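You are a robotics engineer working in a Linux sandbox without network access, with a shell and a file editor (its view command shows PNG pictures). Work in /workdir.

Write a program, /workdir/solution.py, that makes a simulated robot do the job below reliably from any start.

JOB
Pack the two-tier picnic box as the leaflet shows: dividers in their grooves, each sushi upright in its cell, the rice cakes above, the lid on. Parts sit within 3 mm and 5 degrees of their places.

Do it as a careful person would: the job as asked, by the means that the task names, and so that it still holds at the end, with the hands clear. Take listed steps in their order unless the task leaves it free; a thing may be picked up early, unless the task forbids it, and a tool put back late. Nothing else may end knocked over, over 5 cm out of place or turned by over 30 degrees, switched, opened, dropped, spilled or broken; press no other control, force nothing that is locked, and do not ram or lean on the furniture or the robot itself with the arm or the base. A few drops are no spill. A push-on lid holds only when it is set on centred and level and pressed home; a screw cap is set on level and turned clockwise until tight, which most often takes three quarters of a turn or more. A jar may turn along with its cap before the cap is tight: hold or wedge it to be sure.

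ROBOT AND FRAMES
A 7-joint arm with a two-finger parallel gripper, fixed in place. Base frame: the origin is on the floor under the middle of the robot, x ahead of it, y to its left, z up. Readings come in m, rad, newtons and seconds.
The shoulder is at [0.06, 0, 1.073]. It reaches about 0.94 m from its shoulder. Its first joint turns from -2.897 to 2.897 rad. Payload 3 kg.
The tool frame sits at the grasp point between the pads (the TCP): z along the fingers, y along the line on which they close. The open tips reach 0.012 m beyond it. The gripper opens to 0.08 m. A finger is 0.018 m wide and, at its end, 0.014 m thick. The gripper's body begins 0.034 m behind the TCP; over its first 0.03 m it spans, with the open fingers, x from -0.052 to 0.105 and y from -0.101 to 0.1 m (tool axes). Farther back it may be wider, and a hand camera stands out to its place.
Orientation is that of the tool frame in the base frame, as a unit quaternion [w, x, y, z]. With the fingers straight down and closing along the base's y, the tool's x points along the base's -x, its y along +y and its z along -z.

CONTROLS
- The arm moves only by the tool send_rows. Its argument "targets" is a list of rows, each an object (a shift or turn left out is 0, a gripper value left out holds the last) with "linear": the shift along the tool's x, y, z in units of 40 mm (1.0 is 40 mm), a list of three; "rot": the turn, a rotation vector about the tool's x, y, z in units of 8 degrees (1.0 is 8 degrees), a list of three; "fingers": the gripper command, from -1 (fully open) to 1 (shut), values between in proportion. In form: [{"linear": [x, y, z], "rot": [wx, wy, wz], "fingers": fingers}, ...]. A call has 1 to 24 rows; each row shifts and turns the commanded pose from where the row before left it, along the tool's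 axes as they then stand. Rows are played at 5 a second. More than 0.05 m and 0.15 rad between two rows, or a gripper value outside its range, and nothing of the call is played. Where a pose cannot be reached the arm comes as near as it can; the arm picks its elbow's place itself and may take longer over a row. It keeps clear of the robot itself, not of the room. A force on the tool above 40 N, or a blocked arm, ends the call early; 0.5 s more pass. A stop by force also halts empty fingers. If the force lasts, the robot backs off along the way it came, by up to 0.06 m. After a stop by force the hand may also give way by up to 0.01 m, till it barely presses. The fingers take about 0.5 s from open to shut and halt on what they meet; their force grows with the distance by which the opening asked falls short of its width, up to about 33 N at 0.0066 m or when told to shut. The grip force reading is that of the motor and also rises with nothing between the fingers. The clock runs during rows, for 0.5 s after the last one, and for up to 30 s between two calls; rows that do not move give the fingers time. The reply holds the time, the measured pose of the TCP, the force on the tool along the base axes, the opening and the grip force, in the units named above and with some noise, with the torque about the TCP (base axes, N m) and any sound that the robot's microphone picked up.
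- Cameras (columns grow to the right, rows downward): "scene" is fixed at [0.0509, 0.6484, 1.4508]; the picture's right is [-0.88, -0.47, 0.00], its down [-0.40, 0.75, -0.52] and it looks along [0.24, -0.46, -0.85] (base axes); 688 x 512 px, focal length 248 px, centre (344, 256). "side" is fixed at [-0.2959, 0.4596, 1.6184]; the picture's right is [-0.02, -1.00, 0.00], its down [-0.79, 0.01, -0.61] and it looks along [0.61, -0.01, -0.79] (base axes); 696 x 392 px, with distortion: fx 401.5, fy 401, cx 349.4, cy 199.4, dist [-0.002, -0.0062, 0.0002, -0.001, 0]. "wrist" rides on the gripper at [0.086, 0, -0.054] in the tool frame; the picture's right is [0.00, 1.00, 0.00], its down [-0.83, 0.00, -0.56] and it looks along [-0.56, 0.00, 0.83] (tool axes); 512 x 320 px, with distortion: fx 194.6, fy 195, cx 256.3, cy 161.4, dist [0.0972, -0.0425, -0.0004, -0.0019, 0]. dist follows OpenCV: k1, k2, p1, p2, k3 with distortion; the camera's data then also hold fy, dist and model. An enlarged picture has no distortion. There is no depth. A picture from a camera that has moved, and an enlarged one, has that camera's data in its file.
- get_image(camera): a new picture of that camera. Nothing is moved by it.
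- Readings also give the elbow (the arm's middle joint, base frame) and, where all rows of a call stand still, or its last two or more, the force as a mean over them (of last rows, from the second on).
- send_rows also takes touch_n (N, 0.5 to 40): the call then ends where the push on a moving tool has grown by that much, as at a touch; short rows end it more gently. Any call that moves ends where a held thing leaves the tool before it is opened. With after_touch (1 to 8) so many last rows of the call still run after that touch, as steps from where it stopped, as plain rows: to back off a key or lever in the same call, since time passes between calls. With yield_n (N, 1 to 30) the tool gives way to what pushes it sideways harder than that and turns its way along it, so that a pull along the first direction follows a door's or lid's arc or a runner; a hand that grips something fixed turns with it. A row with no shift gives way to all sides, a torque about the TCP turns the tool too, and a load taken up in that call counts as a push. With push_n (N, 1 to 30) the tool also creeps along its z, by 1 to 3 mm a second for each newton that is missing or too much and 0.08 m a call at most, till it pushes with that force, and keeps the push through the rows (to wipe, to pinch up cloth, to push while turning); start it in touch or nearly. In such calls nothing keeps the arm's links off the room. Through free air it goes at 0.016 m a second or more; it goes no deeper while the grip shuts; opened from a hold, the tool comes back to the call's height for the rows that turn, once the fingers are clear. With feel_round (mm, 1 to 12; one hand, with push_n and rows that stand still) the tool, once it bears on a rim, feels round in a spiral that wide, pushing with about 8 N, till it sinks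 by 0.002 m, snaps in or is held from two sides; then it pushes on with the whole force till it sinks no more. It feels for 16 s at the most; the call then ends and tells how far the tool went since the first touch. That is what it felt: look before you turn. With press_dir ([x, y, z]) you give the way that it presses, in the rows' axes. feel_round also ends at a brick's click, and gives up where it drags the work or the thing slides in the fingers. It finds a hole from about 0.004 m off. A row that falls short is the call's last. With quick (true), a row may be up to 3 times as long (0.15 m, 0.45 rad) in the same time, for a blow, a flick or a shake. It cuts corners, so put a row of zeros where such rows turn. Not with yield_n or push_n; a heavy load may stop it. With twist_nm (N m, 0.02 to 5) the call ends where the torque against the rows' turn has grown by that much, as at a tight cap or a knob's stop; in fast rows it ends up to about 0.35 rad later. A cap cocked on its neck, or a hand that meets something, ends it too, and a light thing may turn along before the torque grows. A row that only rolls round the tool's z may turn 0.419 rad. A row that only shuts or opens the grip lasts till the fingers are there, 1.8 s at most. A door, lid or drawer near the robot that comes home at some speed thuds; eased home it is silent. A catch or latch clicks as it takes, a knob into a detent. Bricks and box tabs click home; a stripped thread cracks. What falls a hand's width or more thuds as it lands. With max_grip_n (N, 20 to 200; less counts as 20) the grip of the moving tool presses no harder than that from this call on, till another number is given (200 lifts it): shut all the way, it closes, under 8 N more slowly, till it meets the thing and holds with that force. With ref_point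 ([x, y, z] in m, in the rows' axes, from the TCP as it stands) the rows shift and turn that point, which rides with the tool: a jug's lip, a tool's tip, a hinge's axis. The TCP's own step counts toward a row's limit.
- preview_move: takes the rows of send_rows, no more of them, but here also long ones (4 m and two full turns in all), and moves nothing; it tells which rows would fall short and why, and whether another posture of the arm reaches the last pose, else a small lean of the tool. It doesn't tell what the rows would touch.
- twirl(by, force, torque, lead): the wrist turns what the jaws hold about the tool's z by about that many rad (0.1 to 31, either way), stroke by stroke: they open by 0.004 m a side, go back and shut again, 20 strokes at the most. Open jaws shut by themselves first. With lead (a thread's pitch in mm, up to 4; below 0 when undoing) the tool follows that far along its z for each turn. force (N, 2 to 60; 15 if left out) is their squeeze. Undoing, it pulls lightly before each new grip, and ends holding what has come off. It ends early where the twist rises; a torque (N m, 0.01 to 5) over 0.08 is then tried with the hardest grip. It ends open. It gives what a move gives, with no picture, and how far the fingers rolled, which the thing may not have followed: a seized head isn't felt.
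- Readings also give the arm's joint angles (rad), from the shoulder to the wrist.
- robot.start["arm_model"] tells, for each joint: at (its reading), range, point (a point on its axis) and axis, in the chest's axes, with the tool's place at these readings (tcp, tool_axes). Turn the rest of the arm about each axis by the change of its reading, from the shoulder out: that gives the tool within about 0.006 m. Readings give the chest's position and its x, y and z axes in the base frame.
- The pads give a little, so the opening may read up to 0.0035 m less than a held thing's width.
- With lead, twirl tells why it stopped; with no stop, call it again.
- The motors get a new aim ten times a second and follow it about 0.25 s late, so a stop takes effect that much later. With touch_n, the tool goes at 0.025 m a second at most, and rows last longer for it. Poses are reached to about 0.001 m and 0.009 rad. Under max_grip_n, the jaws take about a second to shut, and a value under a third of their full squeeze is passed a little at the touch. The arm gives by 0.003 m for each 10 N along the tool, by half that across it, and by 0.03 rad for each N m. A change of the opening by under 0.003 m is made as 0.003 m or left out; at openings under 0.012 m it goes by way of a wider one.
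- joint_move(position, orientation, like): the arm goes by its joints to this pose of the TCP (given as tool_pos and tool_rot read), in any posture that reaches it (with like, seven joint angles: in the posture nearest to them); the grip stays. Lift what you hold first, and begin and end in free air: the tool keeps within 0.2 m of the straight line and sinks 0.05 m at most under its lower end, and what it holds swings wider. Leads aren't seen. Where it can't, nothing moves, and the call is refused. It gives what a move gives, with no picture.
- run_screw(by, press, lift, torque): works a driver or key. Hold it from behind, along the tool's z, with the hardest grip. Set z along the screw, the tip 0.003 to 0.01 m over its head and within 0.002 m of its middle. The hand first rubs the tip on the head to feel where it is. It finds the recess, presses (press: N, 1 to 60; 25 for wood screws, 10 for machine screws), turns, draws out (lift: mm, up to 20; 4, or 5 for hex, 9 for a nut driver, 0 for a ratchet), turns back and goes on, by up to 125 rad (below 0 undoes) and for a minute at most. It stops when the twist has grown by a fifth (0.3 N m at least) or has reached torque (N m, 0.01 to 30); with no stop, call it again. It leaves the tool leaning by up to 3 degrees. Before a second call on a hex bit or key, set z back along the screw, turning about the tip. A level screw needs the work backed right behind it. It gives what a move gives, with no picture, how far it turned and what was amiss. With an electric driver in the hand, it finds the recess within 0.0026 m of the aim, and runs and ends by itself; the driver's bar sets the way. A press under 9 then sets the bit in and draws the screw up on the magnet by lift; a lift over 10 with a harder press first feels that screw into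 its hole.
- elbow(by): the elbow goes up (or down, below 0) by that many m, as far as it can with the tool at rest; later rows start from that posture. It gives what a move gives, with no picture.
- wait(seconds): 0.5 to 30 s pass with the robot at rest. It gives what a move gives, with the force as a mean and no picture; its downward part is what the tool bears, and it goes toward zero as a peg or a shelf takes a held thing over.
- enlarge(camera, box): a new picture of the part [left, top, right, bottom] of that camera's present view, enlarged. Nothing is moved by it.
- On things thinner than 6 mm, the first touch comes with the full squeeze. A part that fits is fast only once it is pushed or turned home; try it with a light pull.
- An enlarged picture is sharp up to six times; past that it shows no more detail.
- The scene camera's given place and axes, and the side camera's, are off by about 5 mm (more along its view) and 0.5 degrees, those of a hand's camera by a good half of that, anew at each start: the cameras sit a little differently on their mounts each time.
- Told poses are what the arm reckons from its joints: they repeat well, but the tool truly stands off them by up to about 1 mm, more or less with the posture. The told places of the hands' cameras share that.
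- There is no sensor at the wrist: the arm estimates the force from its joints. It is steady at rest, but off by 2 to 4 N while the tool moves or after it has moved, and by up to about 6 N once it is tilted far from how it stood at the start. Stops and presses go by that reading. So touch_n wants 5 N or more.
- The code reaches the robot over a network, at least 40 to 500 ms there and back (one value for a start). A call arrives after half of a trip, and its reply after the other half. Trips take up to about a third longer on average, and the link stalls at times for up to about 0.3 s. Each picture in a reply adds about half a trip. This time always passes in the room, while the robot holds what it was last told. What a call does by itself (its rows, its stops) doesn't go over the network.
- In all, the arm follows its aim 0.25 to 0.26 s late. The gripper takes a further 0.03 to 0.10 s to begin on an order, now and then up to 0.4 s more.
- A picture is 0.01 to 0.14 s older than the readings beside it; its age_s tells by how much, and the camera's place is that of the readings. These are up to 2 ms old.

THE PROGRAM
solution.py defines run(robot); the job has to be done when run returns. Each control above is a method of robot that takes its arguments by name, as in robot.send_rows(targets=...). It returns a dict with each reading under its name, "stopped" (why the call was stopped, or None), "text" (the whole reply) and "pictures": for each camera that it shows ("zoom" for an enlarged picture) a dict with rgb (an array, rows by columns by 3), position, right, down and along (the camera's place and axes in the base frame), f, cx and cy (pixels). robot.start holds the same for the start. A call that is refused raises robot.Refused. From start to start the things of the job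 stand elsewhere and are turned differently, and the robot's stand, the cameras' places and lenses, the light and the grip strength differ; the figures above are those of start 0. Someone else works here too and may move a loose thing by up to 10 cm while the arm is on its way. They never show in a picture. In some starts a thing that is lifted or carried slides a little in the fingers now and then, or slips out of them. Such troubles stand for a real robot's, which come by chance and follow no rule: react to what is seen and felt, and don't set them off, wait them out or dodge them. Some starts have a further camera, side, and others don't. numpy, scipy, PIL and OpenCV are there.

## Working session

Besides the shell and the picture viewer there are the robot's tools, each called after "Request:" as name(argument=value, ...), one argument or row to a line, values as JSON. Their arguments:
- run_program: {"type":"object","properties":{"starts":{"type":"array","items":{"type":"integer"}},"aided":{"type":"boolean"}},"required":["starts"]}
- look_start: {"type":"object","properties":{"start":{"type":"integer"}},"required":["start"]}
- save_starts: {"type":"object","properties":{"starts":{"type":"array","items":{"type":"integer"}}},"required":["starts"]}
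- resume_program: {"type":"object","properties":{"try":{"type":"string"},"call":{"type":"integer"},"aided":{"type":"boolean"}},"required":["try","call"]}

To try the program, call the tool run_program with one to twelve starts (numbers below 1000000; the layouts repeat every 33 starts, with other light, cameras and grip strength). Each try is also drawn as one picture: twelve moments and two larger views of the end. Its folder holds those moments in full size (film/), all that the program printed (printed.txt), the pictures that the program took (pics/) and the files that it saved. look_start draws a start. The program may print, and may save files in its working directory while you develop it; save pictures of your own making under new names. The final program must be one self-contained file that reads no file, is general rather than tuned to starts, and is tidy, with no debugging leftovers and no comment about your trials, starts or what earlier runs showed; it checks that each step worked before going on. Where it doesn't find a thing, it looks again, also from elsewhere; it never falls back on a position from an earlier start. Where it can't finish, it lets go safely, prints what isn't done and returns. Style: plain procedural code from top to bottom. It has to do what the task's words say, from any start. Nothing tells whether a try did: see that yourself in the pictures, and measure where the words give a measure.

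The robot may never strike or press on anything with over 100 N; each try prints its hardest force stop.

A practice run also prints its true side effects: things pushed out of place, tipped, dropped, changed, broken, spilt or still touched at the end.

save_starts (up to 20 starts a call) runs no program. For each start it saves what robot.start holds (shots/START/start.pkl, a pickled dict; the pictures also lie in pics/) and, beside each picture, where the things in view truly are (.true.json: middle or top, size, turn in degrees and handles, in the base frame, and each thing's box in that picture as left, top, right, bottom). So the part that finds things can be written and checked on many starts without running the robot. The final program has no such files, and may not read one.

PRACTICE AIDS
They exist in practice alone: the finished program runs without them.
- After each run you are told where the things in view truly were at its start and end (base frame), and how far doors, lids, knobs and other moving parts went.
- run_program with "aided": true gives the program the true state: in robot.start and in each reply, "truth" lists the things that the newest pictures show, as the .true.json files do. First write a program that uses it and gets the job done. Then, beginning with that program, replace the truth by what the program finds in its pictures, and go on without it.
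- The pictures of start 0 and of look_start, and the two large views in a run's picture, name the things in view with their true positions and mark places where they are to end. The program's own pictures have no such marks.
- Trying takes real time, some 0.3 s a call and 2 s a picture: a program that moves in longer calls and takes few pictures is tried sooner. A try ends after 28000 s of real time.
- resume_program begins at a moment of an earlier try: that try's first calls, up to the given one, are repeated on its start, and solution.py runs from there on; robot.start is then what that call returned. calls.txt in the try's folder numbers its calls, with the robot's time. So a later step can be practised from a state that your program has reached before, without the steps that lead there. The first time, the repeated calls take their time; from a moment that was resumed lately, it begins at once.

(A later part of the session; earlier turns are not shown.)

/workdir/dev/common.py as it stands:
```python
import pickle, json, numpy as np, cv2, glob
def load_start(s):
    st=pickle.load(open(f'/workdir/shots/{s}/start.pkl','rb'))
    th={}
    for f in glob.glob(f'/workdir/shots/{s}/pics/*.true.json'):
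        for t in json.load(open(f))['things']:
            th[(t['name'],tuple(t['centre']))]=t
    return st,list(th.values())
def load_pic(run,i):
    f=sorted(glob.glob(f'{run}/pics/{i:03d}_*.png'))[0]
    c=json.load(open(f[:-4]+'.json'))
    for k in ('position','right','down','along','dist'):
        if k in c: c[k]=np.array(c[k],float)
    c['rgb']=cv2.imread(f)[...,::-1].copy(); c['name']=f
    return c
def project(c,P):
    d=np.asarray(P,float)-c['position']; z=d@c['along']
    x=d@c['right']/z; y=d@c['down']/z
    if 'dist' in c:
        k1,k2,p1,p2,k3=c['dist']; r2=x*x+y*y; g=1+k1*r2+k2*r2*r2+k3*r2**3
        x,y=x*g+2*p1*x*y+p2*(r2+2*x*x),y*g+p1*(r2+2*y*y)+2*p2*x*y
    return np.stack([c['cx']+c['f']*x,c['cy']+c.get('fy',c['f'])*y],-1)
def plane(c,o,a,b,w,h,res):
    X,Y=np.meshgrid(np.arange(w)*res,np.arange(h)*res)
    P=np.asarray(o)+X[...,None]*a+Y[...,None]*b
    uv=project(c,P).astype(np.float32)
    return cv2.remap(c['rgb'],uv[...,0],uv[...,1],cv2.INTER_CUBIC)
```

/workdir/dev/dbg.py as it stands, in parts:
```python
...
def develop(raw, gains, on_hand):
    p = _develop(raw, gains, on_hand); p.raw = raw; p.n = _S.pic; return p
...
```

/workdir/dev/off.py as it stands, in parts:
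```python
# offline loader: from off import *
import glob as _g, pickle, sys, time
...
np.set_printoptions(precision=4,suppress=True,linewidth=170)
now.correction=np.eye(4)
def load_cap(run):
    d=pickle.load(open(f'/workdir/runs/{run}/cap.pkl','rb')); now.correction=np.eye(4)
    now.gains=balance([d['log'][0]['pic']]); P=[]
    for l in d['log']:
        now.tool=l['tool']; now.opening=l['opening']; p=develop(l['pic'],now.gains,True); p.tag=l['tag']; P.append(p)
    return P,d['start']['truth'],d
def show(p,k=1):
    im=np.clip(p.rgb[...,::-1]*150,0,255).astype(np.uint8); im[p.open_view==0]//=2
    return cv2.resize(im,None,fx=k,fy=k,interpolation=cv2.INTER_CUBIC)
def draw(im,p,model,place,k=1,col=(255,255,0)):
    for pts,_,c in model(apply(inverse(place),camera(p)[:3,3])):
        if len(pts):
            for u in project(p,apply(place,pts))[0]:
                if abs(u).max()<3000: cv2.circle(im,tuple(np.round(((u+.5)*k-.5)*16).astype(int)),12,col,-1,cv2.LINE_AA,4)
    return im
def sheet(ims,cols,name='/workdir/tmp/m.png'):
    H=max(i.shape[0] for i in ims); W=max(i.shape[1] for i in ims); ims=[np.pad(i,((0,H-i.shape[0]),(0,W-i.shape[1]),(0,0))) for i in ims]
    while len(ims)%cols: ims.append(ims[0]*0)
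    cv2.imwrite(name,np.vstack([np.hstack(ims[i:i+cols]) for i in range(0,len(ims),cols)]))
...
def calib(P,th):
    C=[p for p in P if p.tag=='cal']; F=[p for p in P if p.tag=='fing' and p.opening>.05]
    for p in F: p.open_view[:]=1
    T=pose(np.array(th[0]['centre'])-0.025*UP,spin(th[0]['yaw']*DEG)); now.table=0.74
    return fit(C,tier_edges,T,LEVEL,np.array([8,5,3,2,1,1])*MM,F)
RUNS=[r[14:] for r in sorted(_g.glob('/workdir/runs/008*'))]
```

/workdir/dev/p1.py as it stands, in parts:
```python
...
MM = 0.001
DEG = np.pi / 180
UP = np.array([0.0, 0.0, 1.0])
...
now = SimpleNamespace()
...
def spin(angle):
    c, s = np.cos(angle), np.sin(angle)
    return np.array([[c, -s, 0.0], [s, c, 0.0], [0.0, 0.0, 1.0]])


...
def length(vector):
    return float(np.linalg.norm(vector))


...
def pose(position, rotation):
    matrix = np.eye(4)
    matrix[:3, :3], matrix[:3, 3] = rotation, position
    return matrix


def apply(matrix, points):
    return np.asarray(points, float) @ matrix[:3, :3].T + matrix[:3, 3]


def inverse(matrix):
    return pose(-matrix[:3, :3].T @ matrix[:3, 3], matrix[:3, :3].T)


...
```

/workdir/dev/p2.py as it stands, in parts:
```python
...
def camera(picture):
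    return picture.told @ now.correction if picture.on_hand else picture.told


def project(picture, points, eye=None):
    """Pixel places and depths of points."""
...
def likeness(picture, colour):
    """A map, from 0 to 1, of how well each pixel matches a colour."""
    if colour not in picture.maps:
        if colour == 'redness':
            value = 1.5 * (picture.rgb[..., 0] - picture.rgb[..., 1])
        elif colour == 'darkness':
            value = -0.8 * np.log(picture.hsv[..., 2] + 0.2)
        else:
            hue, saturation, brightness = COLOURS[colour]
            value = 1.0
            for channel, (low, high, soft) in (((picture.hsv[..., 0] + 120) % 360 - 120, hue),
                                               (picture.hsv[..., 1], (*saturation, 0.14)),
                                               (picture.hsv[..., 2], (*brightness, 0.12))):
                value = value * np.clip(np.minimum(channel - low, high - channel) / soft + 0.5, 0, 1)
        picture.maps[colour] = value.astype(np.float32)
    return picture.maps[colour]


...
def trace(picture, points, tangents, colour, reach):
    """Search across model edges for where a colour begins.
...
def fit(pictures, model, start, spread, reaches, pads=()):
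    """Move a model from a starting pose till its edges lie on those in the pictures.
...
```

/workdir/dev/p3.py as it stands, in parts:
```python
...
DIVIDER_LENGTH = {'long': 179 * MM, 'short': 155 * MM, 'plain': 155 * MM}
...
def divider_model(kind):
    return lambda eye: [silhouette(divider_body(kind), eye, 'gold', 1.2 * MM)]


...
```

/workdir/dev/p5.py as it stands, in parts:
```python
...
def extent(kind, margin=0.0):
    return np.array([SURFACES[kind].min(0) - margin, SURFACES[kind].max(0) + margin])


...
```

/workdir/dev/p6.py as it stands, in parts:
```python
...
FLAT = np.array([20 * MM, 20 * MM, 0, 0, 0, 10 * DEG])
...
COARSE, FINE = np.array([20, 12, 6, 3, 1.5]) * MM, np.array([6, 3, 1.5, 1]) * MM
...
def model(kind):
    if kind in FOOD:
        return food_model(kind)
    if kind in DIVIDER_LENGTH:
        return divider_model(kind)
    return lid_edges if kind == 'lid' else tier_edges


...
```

```bash
cd /workdir && cat >> dev/off.py <<'E'

def load_recs(run):
    d=pickle.load(open(f'/workdir/runs/{run}/recs.pkl','rb')); vars(now).update(d['now']); return d['recs']
def pics_of(r):
    now.correction=r['correction']; now.table=r['table']; now.gains=r['gains']; P=[]
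    for q in r['pics']:
        now.tool=q['tool']; now.opening=q['opening']; p=develop(q['raw'],r['gains'],True); p.n=q['n']
        p.open_view=np.unpackbits(q['view'])[:p.open_view.size].reshape(p.open_view.shape); P.append(p)
    return P
def label(im,t): cv2.putText(im,t,(3,14),0,0.45,(0,255,255),1); return im
def err(r,place):
    k=r['kind']; c=apply(place,extent(k).mean(0)); T=[t for t in r['truth'] if k in t['name']]
    if not T: return None
    t=min(T,key=lambda t:length(c-t['centre'])); return (c-t['centre'])*1e3, t
E
cat > dev/vr.py <<'E'
# vr.py run cols [x0.7] [nodraw] picnumbers...  : draw recorded fits
import sys; sys.path.insert(0,'/workdir/dev')
from off import *
R=load_recs(sys.argv[1]); ims=[]; k=1.0; dr=True
for a in sys.argv[3:]:
    if a[0]=='x': k=float(a[1:]); continue
    if a=='nodraw': dr=False; continue
    hit=[(r,i) for r in R for i,q in enumerate(r['pics']) if q['n']==int(a)]
    if hit:
        r,i=[h for h in hit if h[0]['pics'][-1]['n']==int(a)][-1] if any(h[0]['pics'][-1]['n']==int(a) for h in hit) else hit[0]
        p=pics_of(r)[i]; im=show(p,k)
        if dr: draw(im,p,model(r['kind']),r['place'],k)
        ims.append(label(im,f"{a} {r['tag']} {r['kind']} {r['share']:.2f}"))
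    else:
        f=sorted(_g.glob(f'/workdir/runs/{sys.argv[1]}/pics/*.png')); c=load_pic(f'/workdir/runs/{sys.argv[1]}',int(a))
        ims.append(label(cv2.resize(np.clip(c['rgb'][...,::-1]*R[-1]['gains'][::-1]*150,0,255).astype(np.uint8),None,fx=k,fy=k),a))
sheet(ims,int(sys.argv[2]))
E
sed -i 's/^from off import \*/from off import *\nimport glob as _g/' dev/vr.py; ls runs/009_start1/pics | head -30 | tr '\n' ' '; python3 dev/vr.py 009_start1 3 20 21 26 27 28 29 32 38 44
```

```text
000_scene.json 000_scene.png 000_side.json 000_side.png 000_wrist.json 000_wrist.png 002_wrist.json 002_wrist.png 005_wrist.json 005_wrist.png 008_wrist.json 008_wrist.png 011_wrist.json 011_wrist.png 013_wrist.json 013_wrist.png 016_wrist.json 016_wrist.png 017_zoom.json 017_zoom.png 019_zoom.json 019_zoom.png 022_zoom.json 022_zoom.png 026_zoom.json 026_zoom.png 029_zoom.json 029_zoom.png 031_zoom.json 031_zoom.png Traceback (most recent call last):
  File "/workdir/dev/vr.py", line 16, in <module>
    f=sorted(_g.glob(f'/workdir/runs/{sys.argv[1]}/pics/*.png')); c=load_pic(f'/workdir/runs/{sys.argv[1]}',int(a))
                                                                    ~~~~~~~~^^^^^^^^^^^^^^^^^^^^^^^^^^^^^^^^^^^^^^^
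  File "/workdir/dev/common.py", line 10, in load_pic
    f=sorted(glob.glob(f'{run}/pics/{i:03d}_*.png'))[0]
      ~~~~~~~~~~~~~~~~~~~~~~~~~~~~~~~~~~~~~~~~~~~~~~^^^
IndexError: list index out of range
```

View /workdir/tmp/m.png

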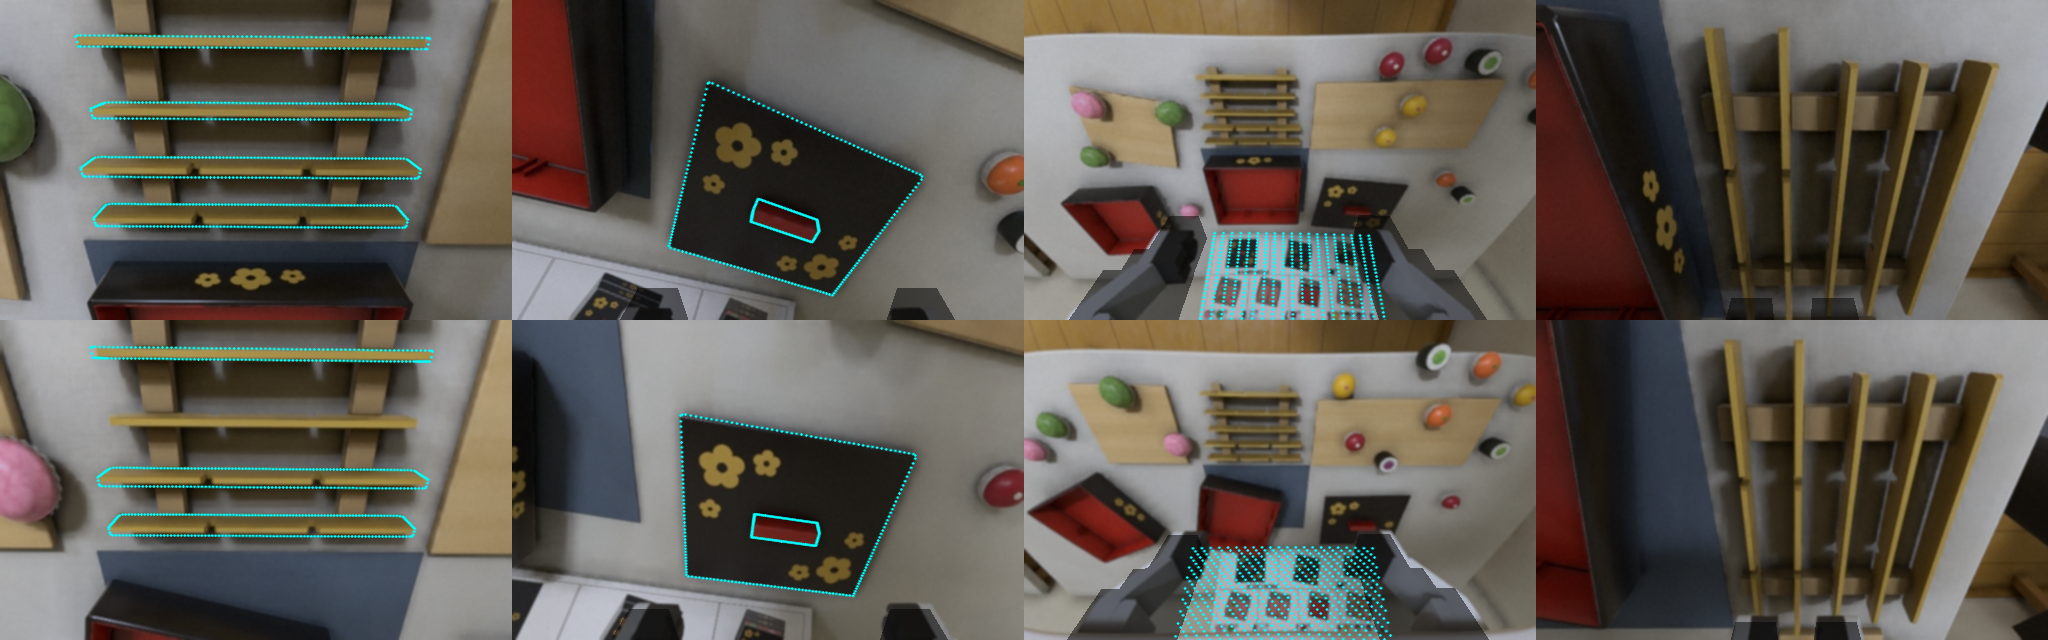

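```bash
cd /workdir && cat > dev/vr.py <<'E'
# vr.py run cols [x0.7] [nodraw] picnumbers...  : draw recorded fits
import sys; sys.path.insert(0,'/workdir/dev')
from off import *
import glob as _g
R=load_recs(sys.argv[1]); ims=[]; k=1.0; dr=True
F=[f for f in sorted(_g.glob(f'/workdir/runs/{sys.argv[1]}/pics/*.png'),key=lambda f:int(f.split('/')[-1].split('_')[0])) if '/000_' not in f]
for a in sys.argv[3:]:
    if a[0]=='x': k=float(a[1:]); continue
    if a in('nodraw','draw'): dr=a=='draw'; continue
    hit=[(r,i) for r in R for i,q in enumerate(r['pics']) if q['n']==int(a)]
    if hit:
        own=[h for h in hit if h[0]['pics'][-1]['n']==int(a)]; r,i=own[-1] if own else hit[0]
        p=pics_of(r)[i]; im=show(p,k)
        if dr: draw(im,p,model(r['kind']),r['place'],k)
        ims.append(label(im,f"{a} {r['tag']} {r['kind']} {r['share']:.2f}"))
    else:
        ims.append(label(cv2.resize(np.clip(cv2.imread(F[int(a)-1])*R[-1]['gains'][::-1]*150,0,255).astype(np.uint8),None,fx=k,fy=k),a))
sheet(ims,int(sys.argv[2]))
E
python3 dev/vr.py 009_start1 3 20 21 26 27 28 29 32 38 44
```

```text
(no output)
```

View /workdir/tmp/m.png

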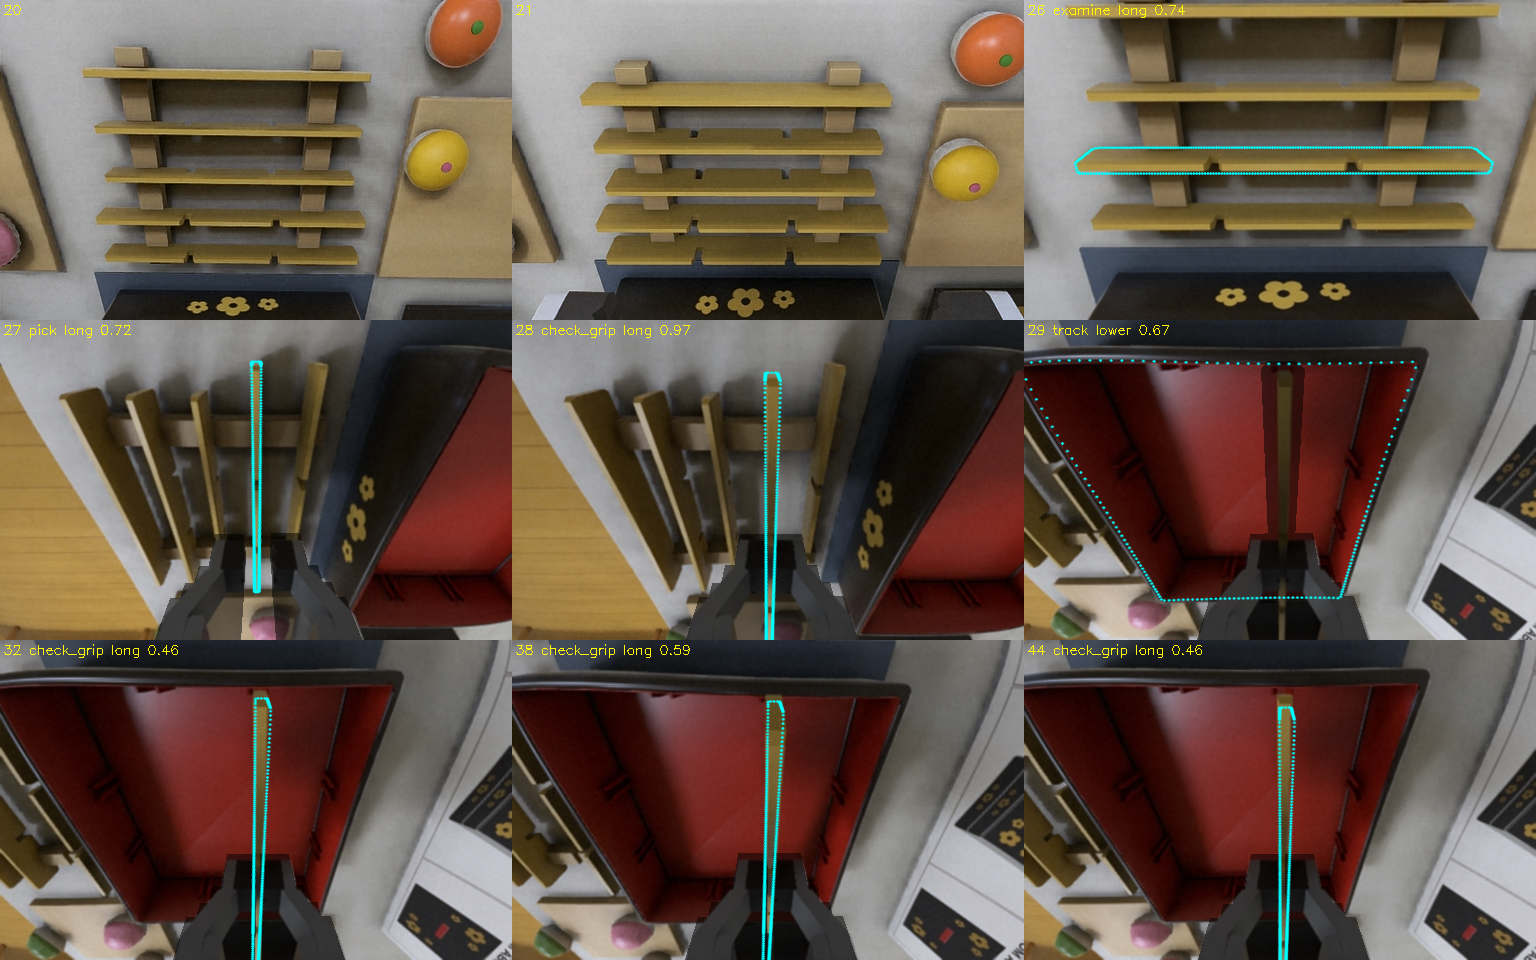

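```bash
cd /workdir && cat > tmp/t21.py <<'E'
import sys; sys.path.insert(0,'dev')
from off import *
R=load_recs('009_start1'); ims=[]
for n,(x0,y0) in ((26,(30,120)),(27,(226,20)),(28,(230,25)),(32,(210,25))):
    r=[r for r in R if r['pics'][-1]['n']==n][0]; p=pics_of(r)[-1]; k=5
    T=r['start']
    im=draw(show(p,k),p,model('long'),T,k); ims.append(im[y0*k:(y0+70)*k,x0*k:(x0+70)*k])
    y=np.clip((p.rgb[...,1]-p.rgb[...,2])*500+30,0,255).astype(np.uint8); ims.append(cv2.cvtColor(cv2.resize(y[y0:y0+70,x0:x0+70],None,fx=k,fy=k,interpolation=cv2.INTER_CUBIC),8))
    print(n,p.focal,apply(inverse(T),camera(p)[:3,3]))
sheet(ims,4)
E
python3 tmp/t21.py; cut -c1-170 runs/009_start4/log.txt | head -34 | tail -30
```

```text
26 [429.4 429.4] [0.0005 0.062  0.2035]
27 [194.6 195. ] [-0.0953 -0.0004  0.1187]
28 [194.6 195. ] [-0.0953 -0.0007  0.0796]
32 [194.6 195. ] [-0.0966 -0.0012  0.0796]
      lower [538.  396.7 742.2] y-69.4 t0.0 d0.621
      upper [713.  210.4 740.2] y132.5 t0.0 d0.686
      pink [659.1  24.2 740.2] y0.0 t0.0 d0.600
      green [604.4  80.3 740.2] y0.0 t0.0 d0.550
      green [605.5 -59.2 740.2] y0.0 t0.0 d0.549
      pink [519.1  17.6 740.2] y0.0 t0.0 d0.459
      lid [384.5 573.  740.2] y35.3 t0.0 d0.658
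      plum [277.8 426.9 740.2] y0.0 t0.0 d0.479
      egg [260.3 641.4 740.2] y0.0 t0.0 d0.672
      egg [313.5 371.5 740.2] y0.0 t0.0 d0.450
      cucumber [135.4 447.6 740.2] y0.0 t0.0 d0.454
      salmon [197.1 409.7 740.2] y0.0 t0.0 d0.432
      salmon [ 45.6 599.2 740.2] y0.0 t0.0 d0.599
      tuna [118.7 671.3 740.2] y0.0 t0.0 d0.674
      cucumber [205.3 304.  740.2] y0.0 t0.0 d0.337
      tuna [150.6 367.9 740.2] y0.0 t0.0 d0.379
      short [368.6 227.3 744.2] y134.6 t0.0 d0.383
      long [428.7 287.8 744.2] y134.6 t0.0 d0.468
      long [408.9 268.  744.2] y134.7 t0.0 d0.440 (4.7s)
[  76.4 c43 p21] pack ==================== ('long', 'lower', 0, 26, 7, 0)
[  79.3 c45 p22]   fit examine long share 0.70 d[0.7 0.2 0. ] r[-0. -0. -0.] ERR[1.3 2.3 0.2] tilt0 dyaw-0.3
[  79.3 c45 p22]  plan -> 0.2 lean 0 at [-10.   0.  24.] worldlean 0 (0.0s)
[  83.7 c47 p23]   fit pick long share 0.26 d[0. 0. 0.] r[-0. -0.  0.] ERR[1.3 2.3 0.2] tilt0 dyaw-0.3
[  83.7 c47 p23]   pick TROUBLE the long piece is not where it was
[  83.7 c47 p23]  pack TROUBLE the long piece is not where it was
[  83.7 c47 p23] pack ==================== ('long', 'lower', 0, 26, 7, 0)
[  88.0 c49 p24]   fit examine long share 0.71 d[0.3 0.1 0. ] r[-0.  -0.  -0.1] ERR[1.  2.4 0.2] tilt0 dyaw-0.4
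[  88.0 c49 p24]  plan -> 0.2 lean 0 at [-10.   0.  24.] worldlean 0 (0.0s)
[  92.4 c51 p25]   fit pick long share 0.22 d[0. 0. 0.] r[-0. -0.  0.] ERR[1.  2.4 0.2] tilt0 dyaw-0.4
[  92.4 c51 p25]   pick TROUBLE the long piece is not where it was
```

View /workdir/tmp/m.png

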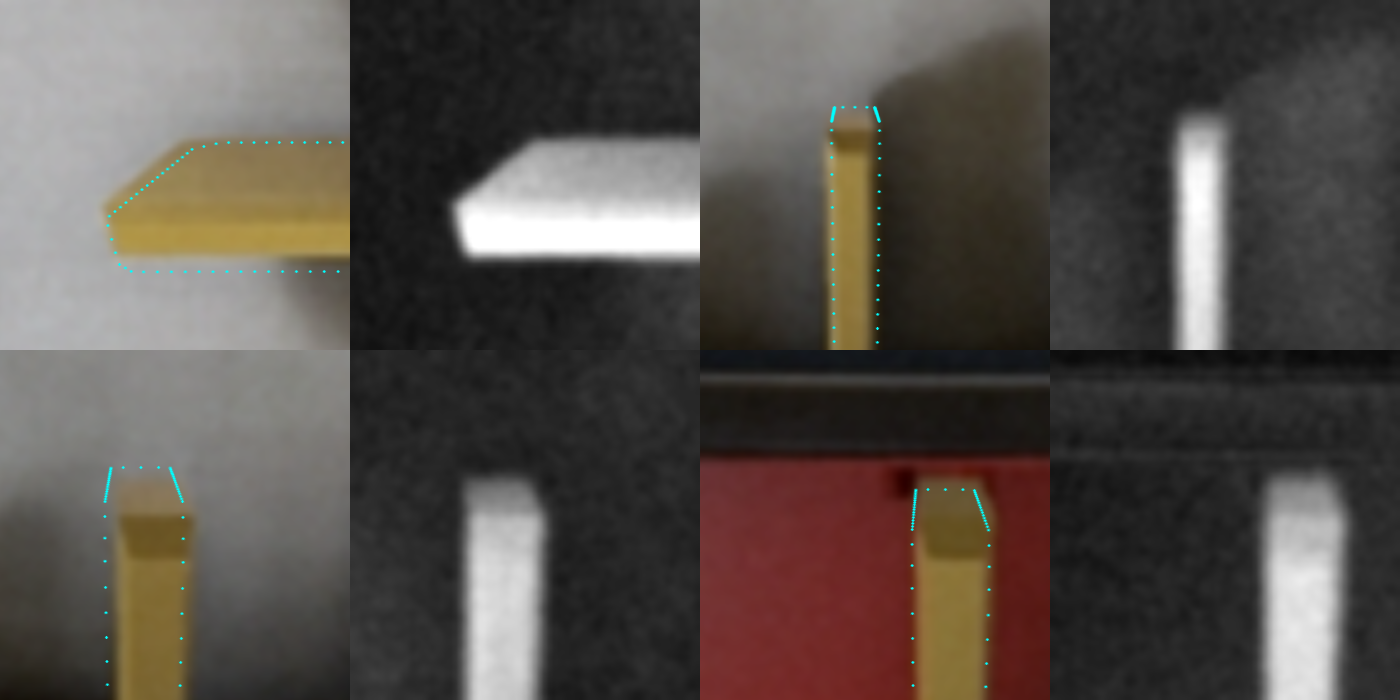

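```bash
cd /workdir && head -4 runs/009_start4/log.txt | cut -c1-200; python3 dev/vr.py 009_start4 3 7 8 9 10 11 20 21 22 23
```

```text
[  42.7 c22 p11]  fit calibrate upper share 0.98 d[ 2.1 -4.  -2.8] r[-0.  -0.  -0.5] 
[  52.0 c27 p13]  fit survey upper share 1.00 d[-1.7 -4.5 -2.7] r[-0.  -0.  -0.5] ERR[1.  1.4 0.2] tilt0 dyaw-0.5
[  76.4 c43 p21]  find_dividers -> ['short', 'long', 'long'] (1.4s)
[  76.4 c43 p21] survey -> table 740.2 leaflet 2769 corr [3.8 2.4 1. ] [ 0.1 -0.7  0.3]
```

View /workdir/tmp/m.png

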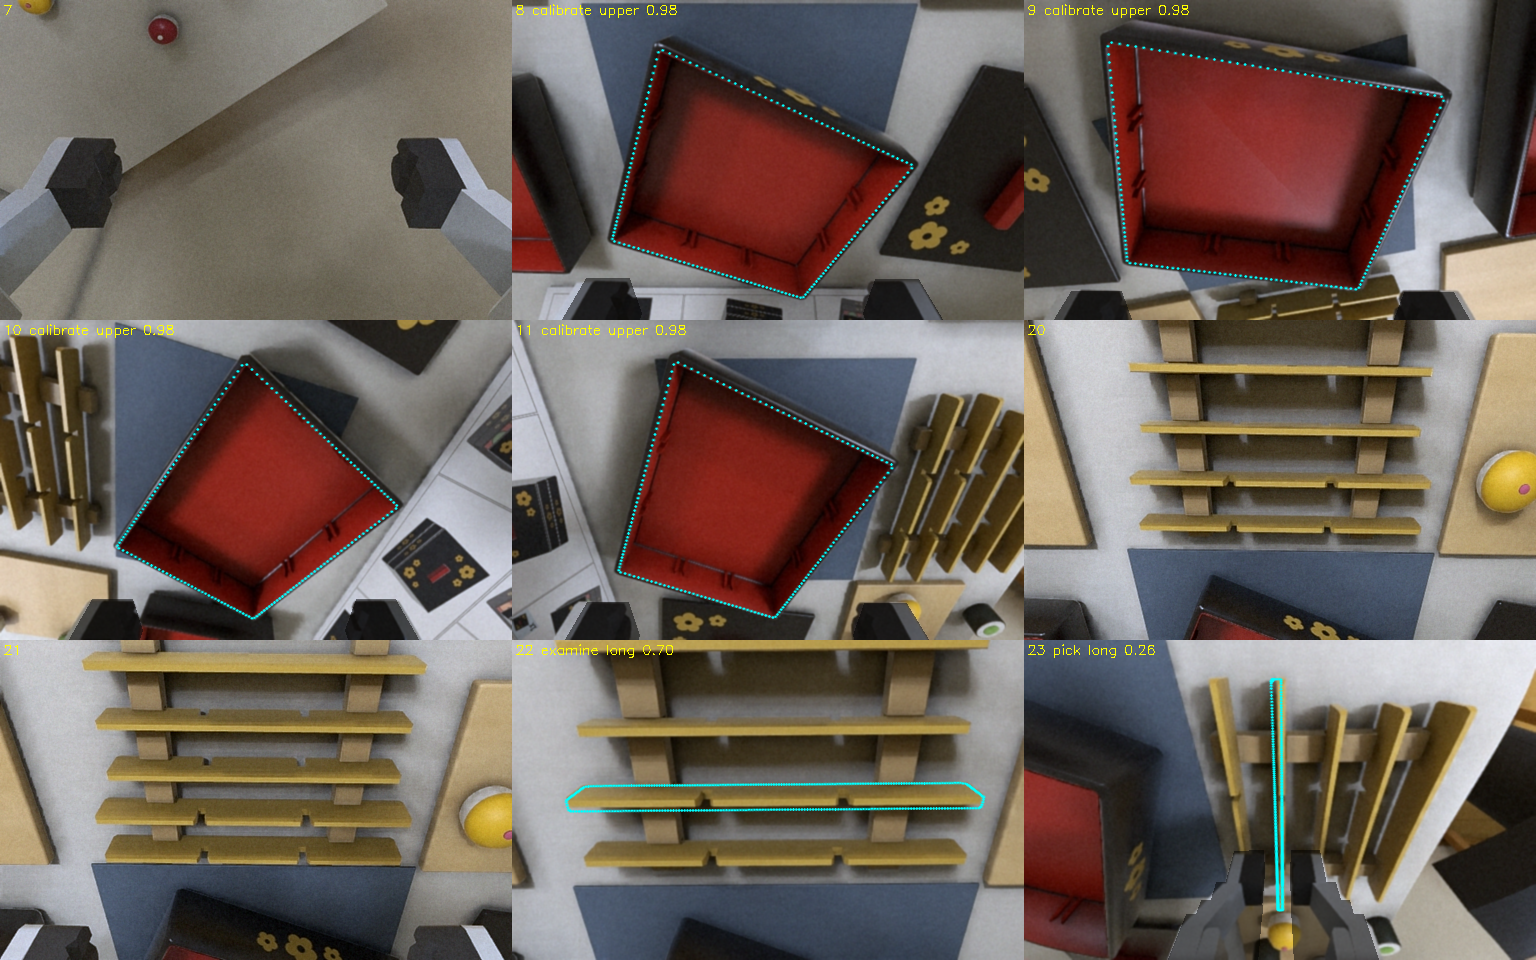

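```bash
cd /workdir && python3 - <<'E'
s=open('dev/p2.py').read()
s=s.replace("""        elif colour == 'darkness':""","""        elif colour == 'yellowness':
            value = 3 * (picture.rgb[..., 1] - picture.rgb[..., 2])
        elif colour == 'darkness':""")
open('dev/p2.py','w').write(s)
s=open('dev/p3.py').read()
s=s.replace("eye, 'gold', 1.2 * MM)","eye, 'yellowness', 1.2 * MM)")
open('dev/p3.py','w').write(s)
E
cat > tmp/t22.py <<'E'
import sys; sys.path.insert(0,'dev')
from off import *
ims=[]
for r in RUNS:
    P,th,d=load_cap(r); calib(P,th); G=lambda t:[p for p in P if p.tag==t][0]; o=[]
    for t in th[3:8]:
        k=t['name'].split()[0]; T=pose(np.array(t['centre'])-.012*UP,spin(t['yaw']*DEG))
        T1,s1=fit([G('rack')],model(k),T,FLAT,FINE); T2,s2=fit([G('div')],model(k),T,FLAT,FINE)
        o.append(f"{s1:.2f}/{s2:.2f} {np.round((inverse(T)@T1)[:2,3]*1e3,1)}{np.round((inverse(T)@T2)[:2,3]*1e3,1)}")
    print(r[-2:],*o[1:4])
# hi-zoom look at ends
R=load_recs('009_start4')
r=[r for r in R if r['pics'][-1]['n']==22][0]; p=pics_of(r)[-1]; T,s=fit([p],model('long'),r['start'],FLAT,FINE); print(s,err(r,T)[0])
k=5; im=draw(show(p,k),p,model('long'),T,k); ims=[im[130*k:190*k,40*k:140*k],im[130*k:190*k,160*k:260*k],im[130*k:190*k,390*k:490*k]]
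R=load_recs('009_start1')
for n in (27,28,32,34,36,38,42,44):
    r=[r for r in R if r['pics'][-1]['n']==n][0]; p=pics_of(r)[-1]; T,s=fit([p],model('long'),r['start'],[3*MM,.3*MM,.1*MM,0,.1*DEG,.5*DEG],FINE); e,t=err(r,T); print(n,round(s,2),np.round(spin(45*DEG)@e,1),t['tilt'])
    if n<33: im=draw(show(p,k),p,model('long'),T,k); ims.append(im[30*k:90*k,200*k:300*k])
sheet(ims,3)
E
python3 tmp/t22.py
```

```text
33 0.83/0.96 [-0.6 -1.1][ 8.9 -0.7] 0.85/0.60 [-0.8 -0.9][-1.3 -0.3] 0.99/0.54 [-0.8 -0.7][-1.2 -0.1]
36 0.46/1.00 [-0.7  0.3][-1.   0.2] 0.55/0.45 [-1.7  0.4][-0.9  0.8] 0.93/0.50 [0.5 0.2][-0.7  1.1]
37 0.72/1.00 [1.6 0.6][ 1.1 -0.5] 0.79/0.55 [0.7 0.1][ 0.1 -0.7] 1.00/0.50 [0.3 0.2][ 0.1 -0.3]
38 0.54/1.00 [0.7 0.7][0.2 0.4] 0.80/0.51 [-0.   0.3][-0.6  0.1] 1.00/0.52 [0.3 0.3][-0.6 -0.1]
39 0.68/1.00 [-0.6 -0.2][-0.3 -0.5] 0.82/0.55 [-1.2 -0.6][-1.1 -0.8] 0.84/0.55 [-1.2 -0.9][-1.1 -0.7]
41 0.69/1.00 [ 1.1 -0.4][ 0.5 -0.8] 0.68/0.51 [-0.2 -0.2][ 0.3 -0.1] 0.80/0.54 [ 0.7 -1.8][ 0.4 -1.2]
43 0.66/1.00 [ 0.4 -0.6][-0.5 -0.5] 0.78/0.52 [-0.4 -0.3][-0.7  0.1] 0.99/0.54 [ 0.2 -0.3][-0.7  0.2]
44 0.64/0.99 [ 0.8 -0.4][ 2.  -1.2] 0.77/0.59 [-0.3 -1. ][ 1.1 -1.1] 0.88/0.51 [-0.1 -1. ][ 1.  -0.7]
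46 0.52/1.00 [1.1 1. ][ 1.5 -0. ] 0.57/0.55 [-0.   0.6][ 0.7 -0.1] 1.00/0.56 [0.4 0.6][0.6 0.3]
48 0.67/0.98 [-1.1  0.3][-1.4  0.4] 0.76/0.52 [-0.1 -0.2][-0.6  0.3] 0.99/0.54 [-0.5 -0.8][-1.2 -0.3]
49 0.83/1.00 [ 0.3 -0.6][-0.2 -0.8] 0.86/0.53 [ 1.2 -1.1][ 0.4 -0.9] 1.00/0.55 [ 1. -1.][ 0.4 -0.8]
50 0.68/1.00 [0.1 0. ][-1.1  0.1] 0.83/0.58 [-0.2 -0.1][-0.9  0.3] 1.00/0.54 [ 0.1 -0.3][-0.7  0.5]
0.7008797653958945 [0.8441 1.5706 0.2111]
27 1.0 [ 0.9 -0.  -0.3] 0
28 1.0 [ 1.3 -0.9 -0.8] 0
32 1.0 [ 1.1 -0.6 -0.2] 0
34 1.0 [ 1.2 -0.6 -0.5] 2
36 0.99 [ 2. -1. -0.] 4
38 0.56 [ 3.5 -0.9  2. ] 13
42 1.0 [ 2.   0.1 -4.7] 4
44 1.0 [ 1.7 -0.3 -4.5] 4
```

View /workdir/tmp/m.png

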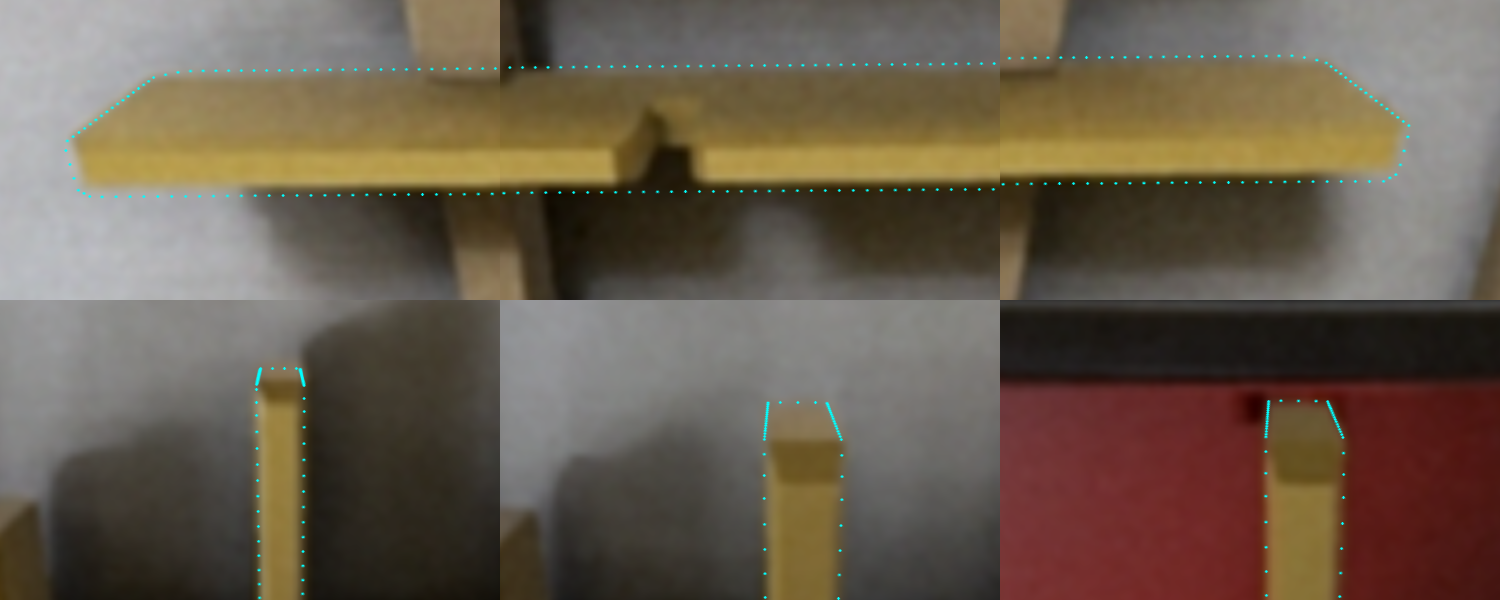

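```bash
cd /workdir && cat > tmp/t23.py <<'E'
import sys; sys.path.insert(0,'dev')
from off import *
import collections
# residual (outward mm) per model part
acc=collections.defaultdict(list)
def resid(p,k,T,tag):
    pts,tan,col=model(k)(apply(inverse(T),camera(p)[:3,3]))[0]
    f,inw,good,vis=trace(p,apply(T,pts),tan@T[:3,:3].T,col,1.5*MM); s,dep=project(p,apply(T,pts))
    e=-np.sum((f-s)*inw,1)*dep/p.focal[0]/MM; h=DIVIDER_LENGTH[k]/2
    for q,t,x,g in zip(pts,tan,e,good):
        if not g: continue
        end=abs(q[0])>h-2.1*MM; d='xyz'[np.argmax(abs(t))]
        acc[tag,k[0],'end' if end else 'mid',d,'top' if q[2]>.02 else 'bot' if q[2]<.004 else 'mid'].append(x)
for r in RUNS:
    P,th,d=load_cap(r); calib(P,th); G=lambda t:[p for p in P if p.tag==t][0]
    for i,t in enumerate(th[3:8]):
        k=t['name'].split()[0]; T=pose(np.array(t['centre'])-.012*UP,spin(t['yaw']*DEG))
        T1,s1=fit([G('rack')],model(k),T,FLAT,FINE); resid(G('rack'),k,T1,'rack')
        if i==1:
            T2,s2=fit([G('div')],model(k),T1,FLAT*[0,1,1,1,1,1],FINE); resid(G('div'),k,T2,'div')
for k in sorted(acc): print(k,len(acc[k]),np.round(np.percentile(acc[k],[16,50,84]),2))
E
python3 tmp/t23.py
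```

```text
('div', 'l', 'end', 'x', 'bot') 5 [-0.33 -0.22 -0.16]
('div', 'l', 'end', 'x', 'top') 24 [-0.41 -0.22 -0.09]
('div', 'l', 'end', 'y', 'bot') 3 [-0.39 -0.37 -0.34]
('div', 'l', 'end', 'y', 'top') 41 [-0.99 -0.63  0.43]
('div', 'l', 'end', 'z', 'bot') 42 [-0.41 -0.31 -0.21]
('div', 'l', 'end', 'z', 'mid') 154 [-1.05 -0.24 -0.06]
('div', 'l', 'end', 'z', 'top') 46 [-0.37 -0.19 -0.04]
('div', 'l', 'mid', 'x', 'bot') 876 [-0.34 -0.2  -0.09]
('div', 'l', 'mid', 'x', 'top') 2601 [-0.35 -0.23 -0.11]
('rack', 'l', 'end', 'x', 'bot') 24 [-0.72 -0.48 -0.14]
('rack', 'l', 'end', 'x', 'top') 120 [-1.48 -0.93 -0.58]
('rack', 'l', 'end', 'y', 'top') 144 [-1.07 -0.57 -0.21]
('rack', 'l', 'end', 'z', 'bot') 168 [-0.59 -0.26 -0.04]
('rack', 'l', 'end', 'z', 'mid') 624 [-0.13 -0.    0.09]
('rack', 'l', 'end', 'z', 'top') 120 [-1.12 -0.56 -0.26]
('rack', 'l', 'mid', 'x', 'bot') 3081 [-0.92 -0.6  -0.32]
('rack', 'l', 'mid', 'x', 'top') 3369 [-0.87 -0.53 -0.29]
('rack', 's', 'end', 'x', 'bot') 23 [-0.39 -0.23 -0.12]
('rack', 's', 'end', 'x', 'top') 111 [-0.93 -0.56 -0.25]
('rack', 's', 'end', 'y', 'top') 146 [-0.92 -0.42 -0.11]
('rack', 's', 'end', 'z', 'bot') 113 [-0.35 -0.2  -0.11]
('rack', 's', 'end', 'z', 'mid') 445 [-0.33 -0.16 -0.05]
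('rack', 's', 'end', 'z', 'top') 117 [-0.67 -0.31 -0.11]
('rack', 's', 'mid', 'x', 'bot') 1866 [-0.52 -0.3  -0.1 ]
('rack', 's', 'mid', 'x', 'top') 3883 [-0.68 -0.42 -0.21]
```

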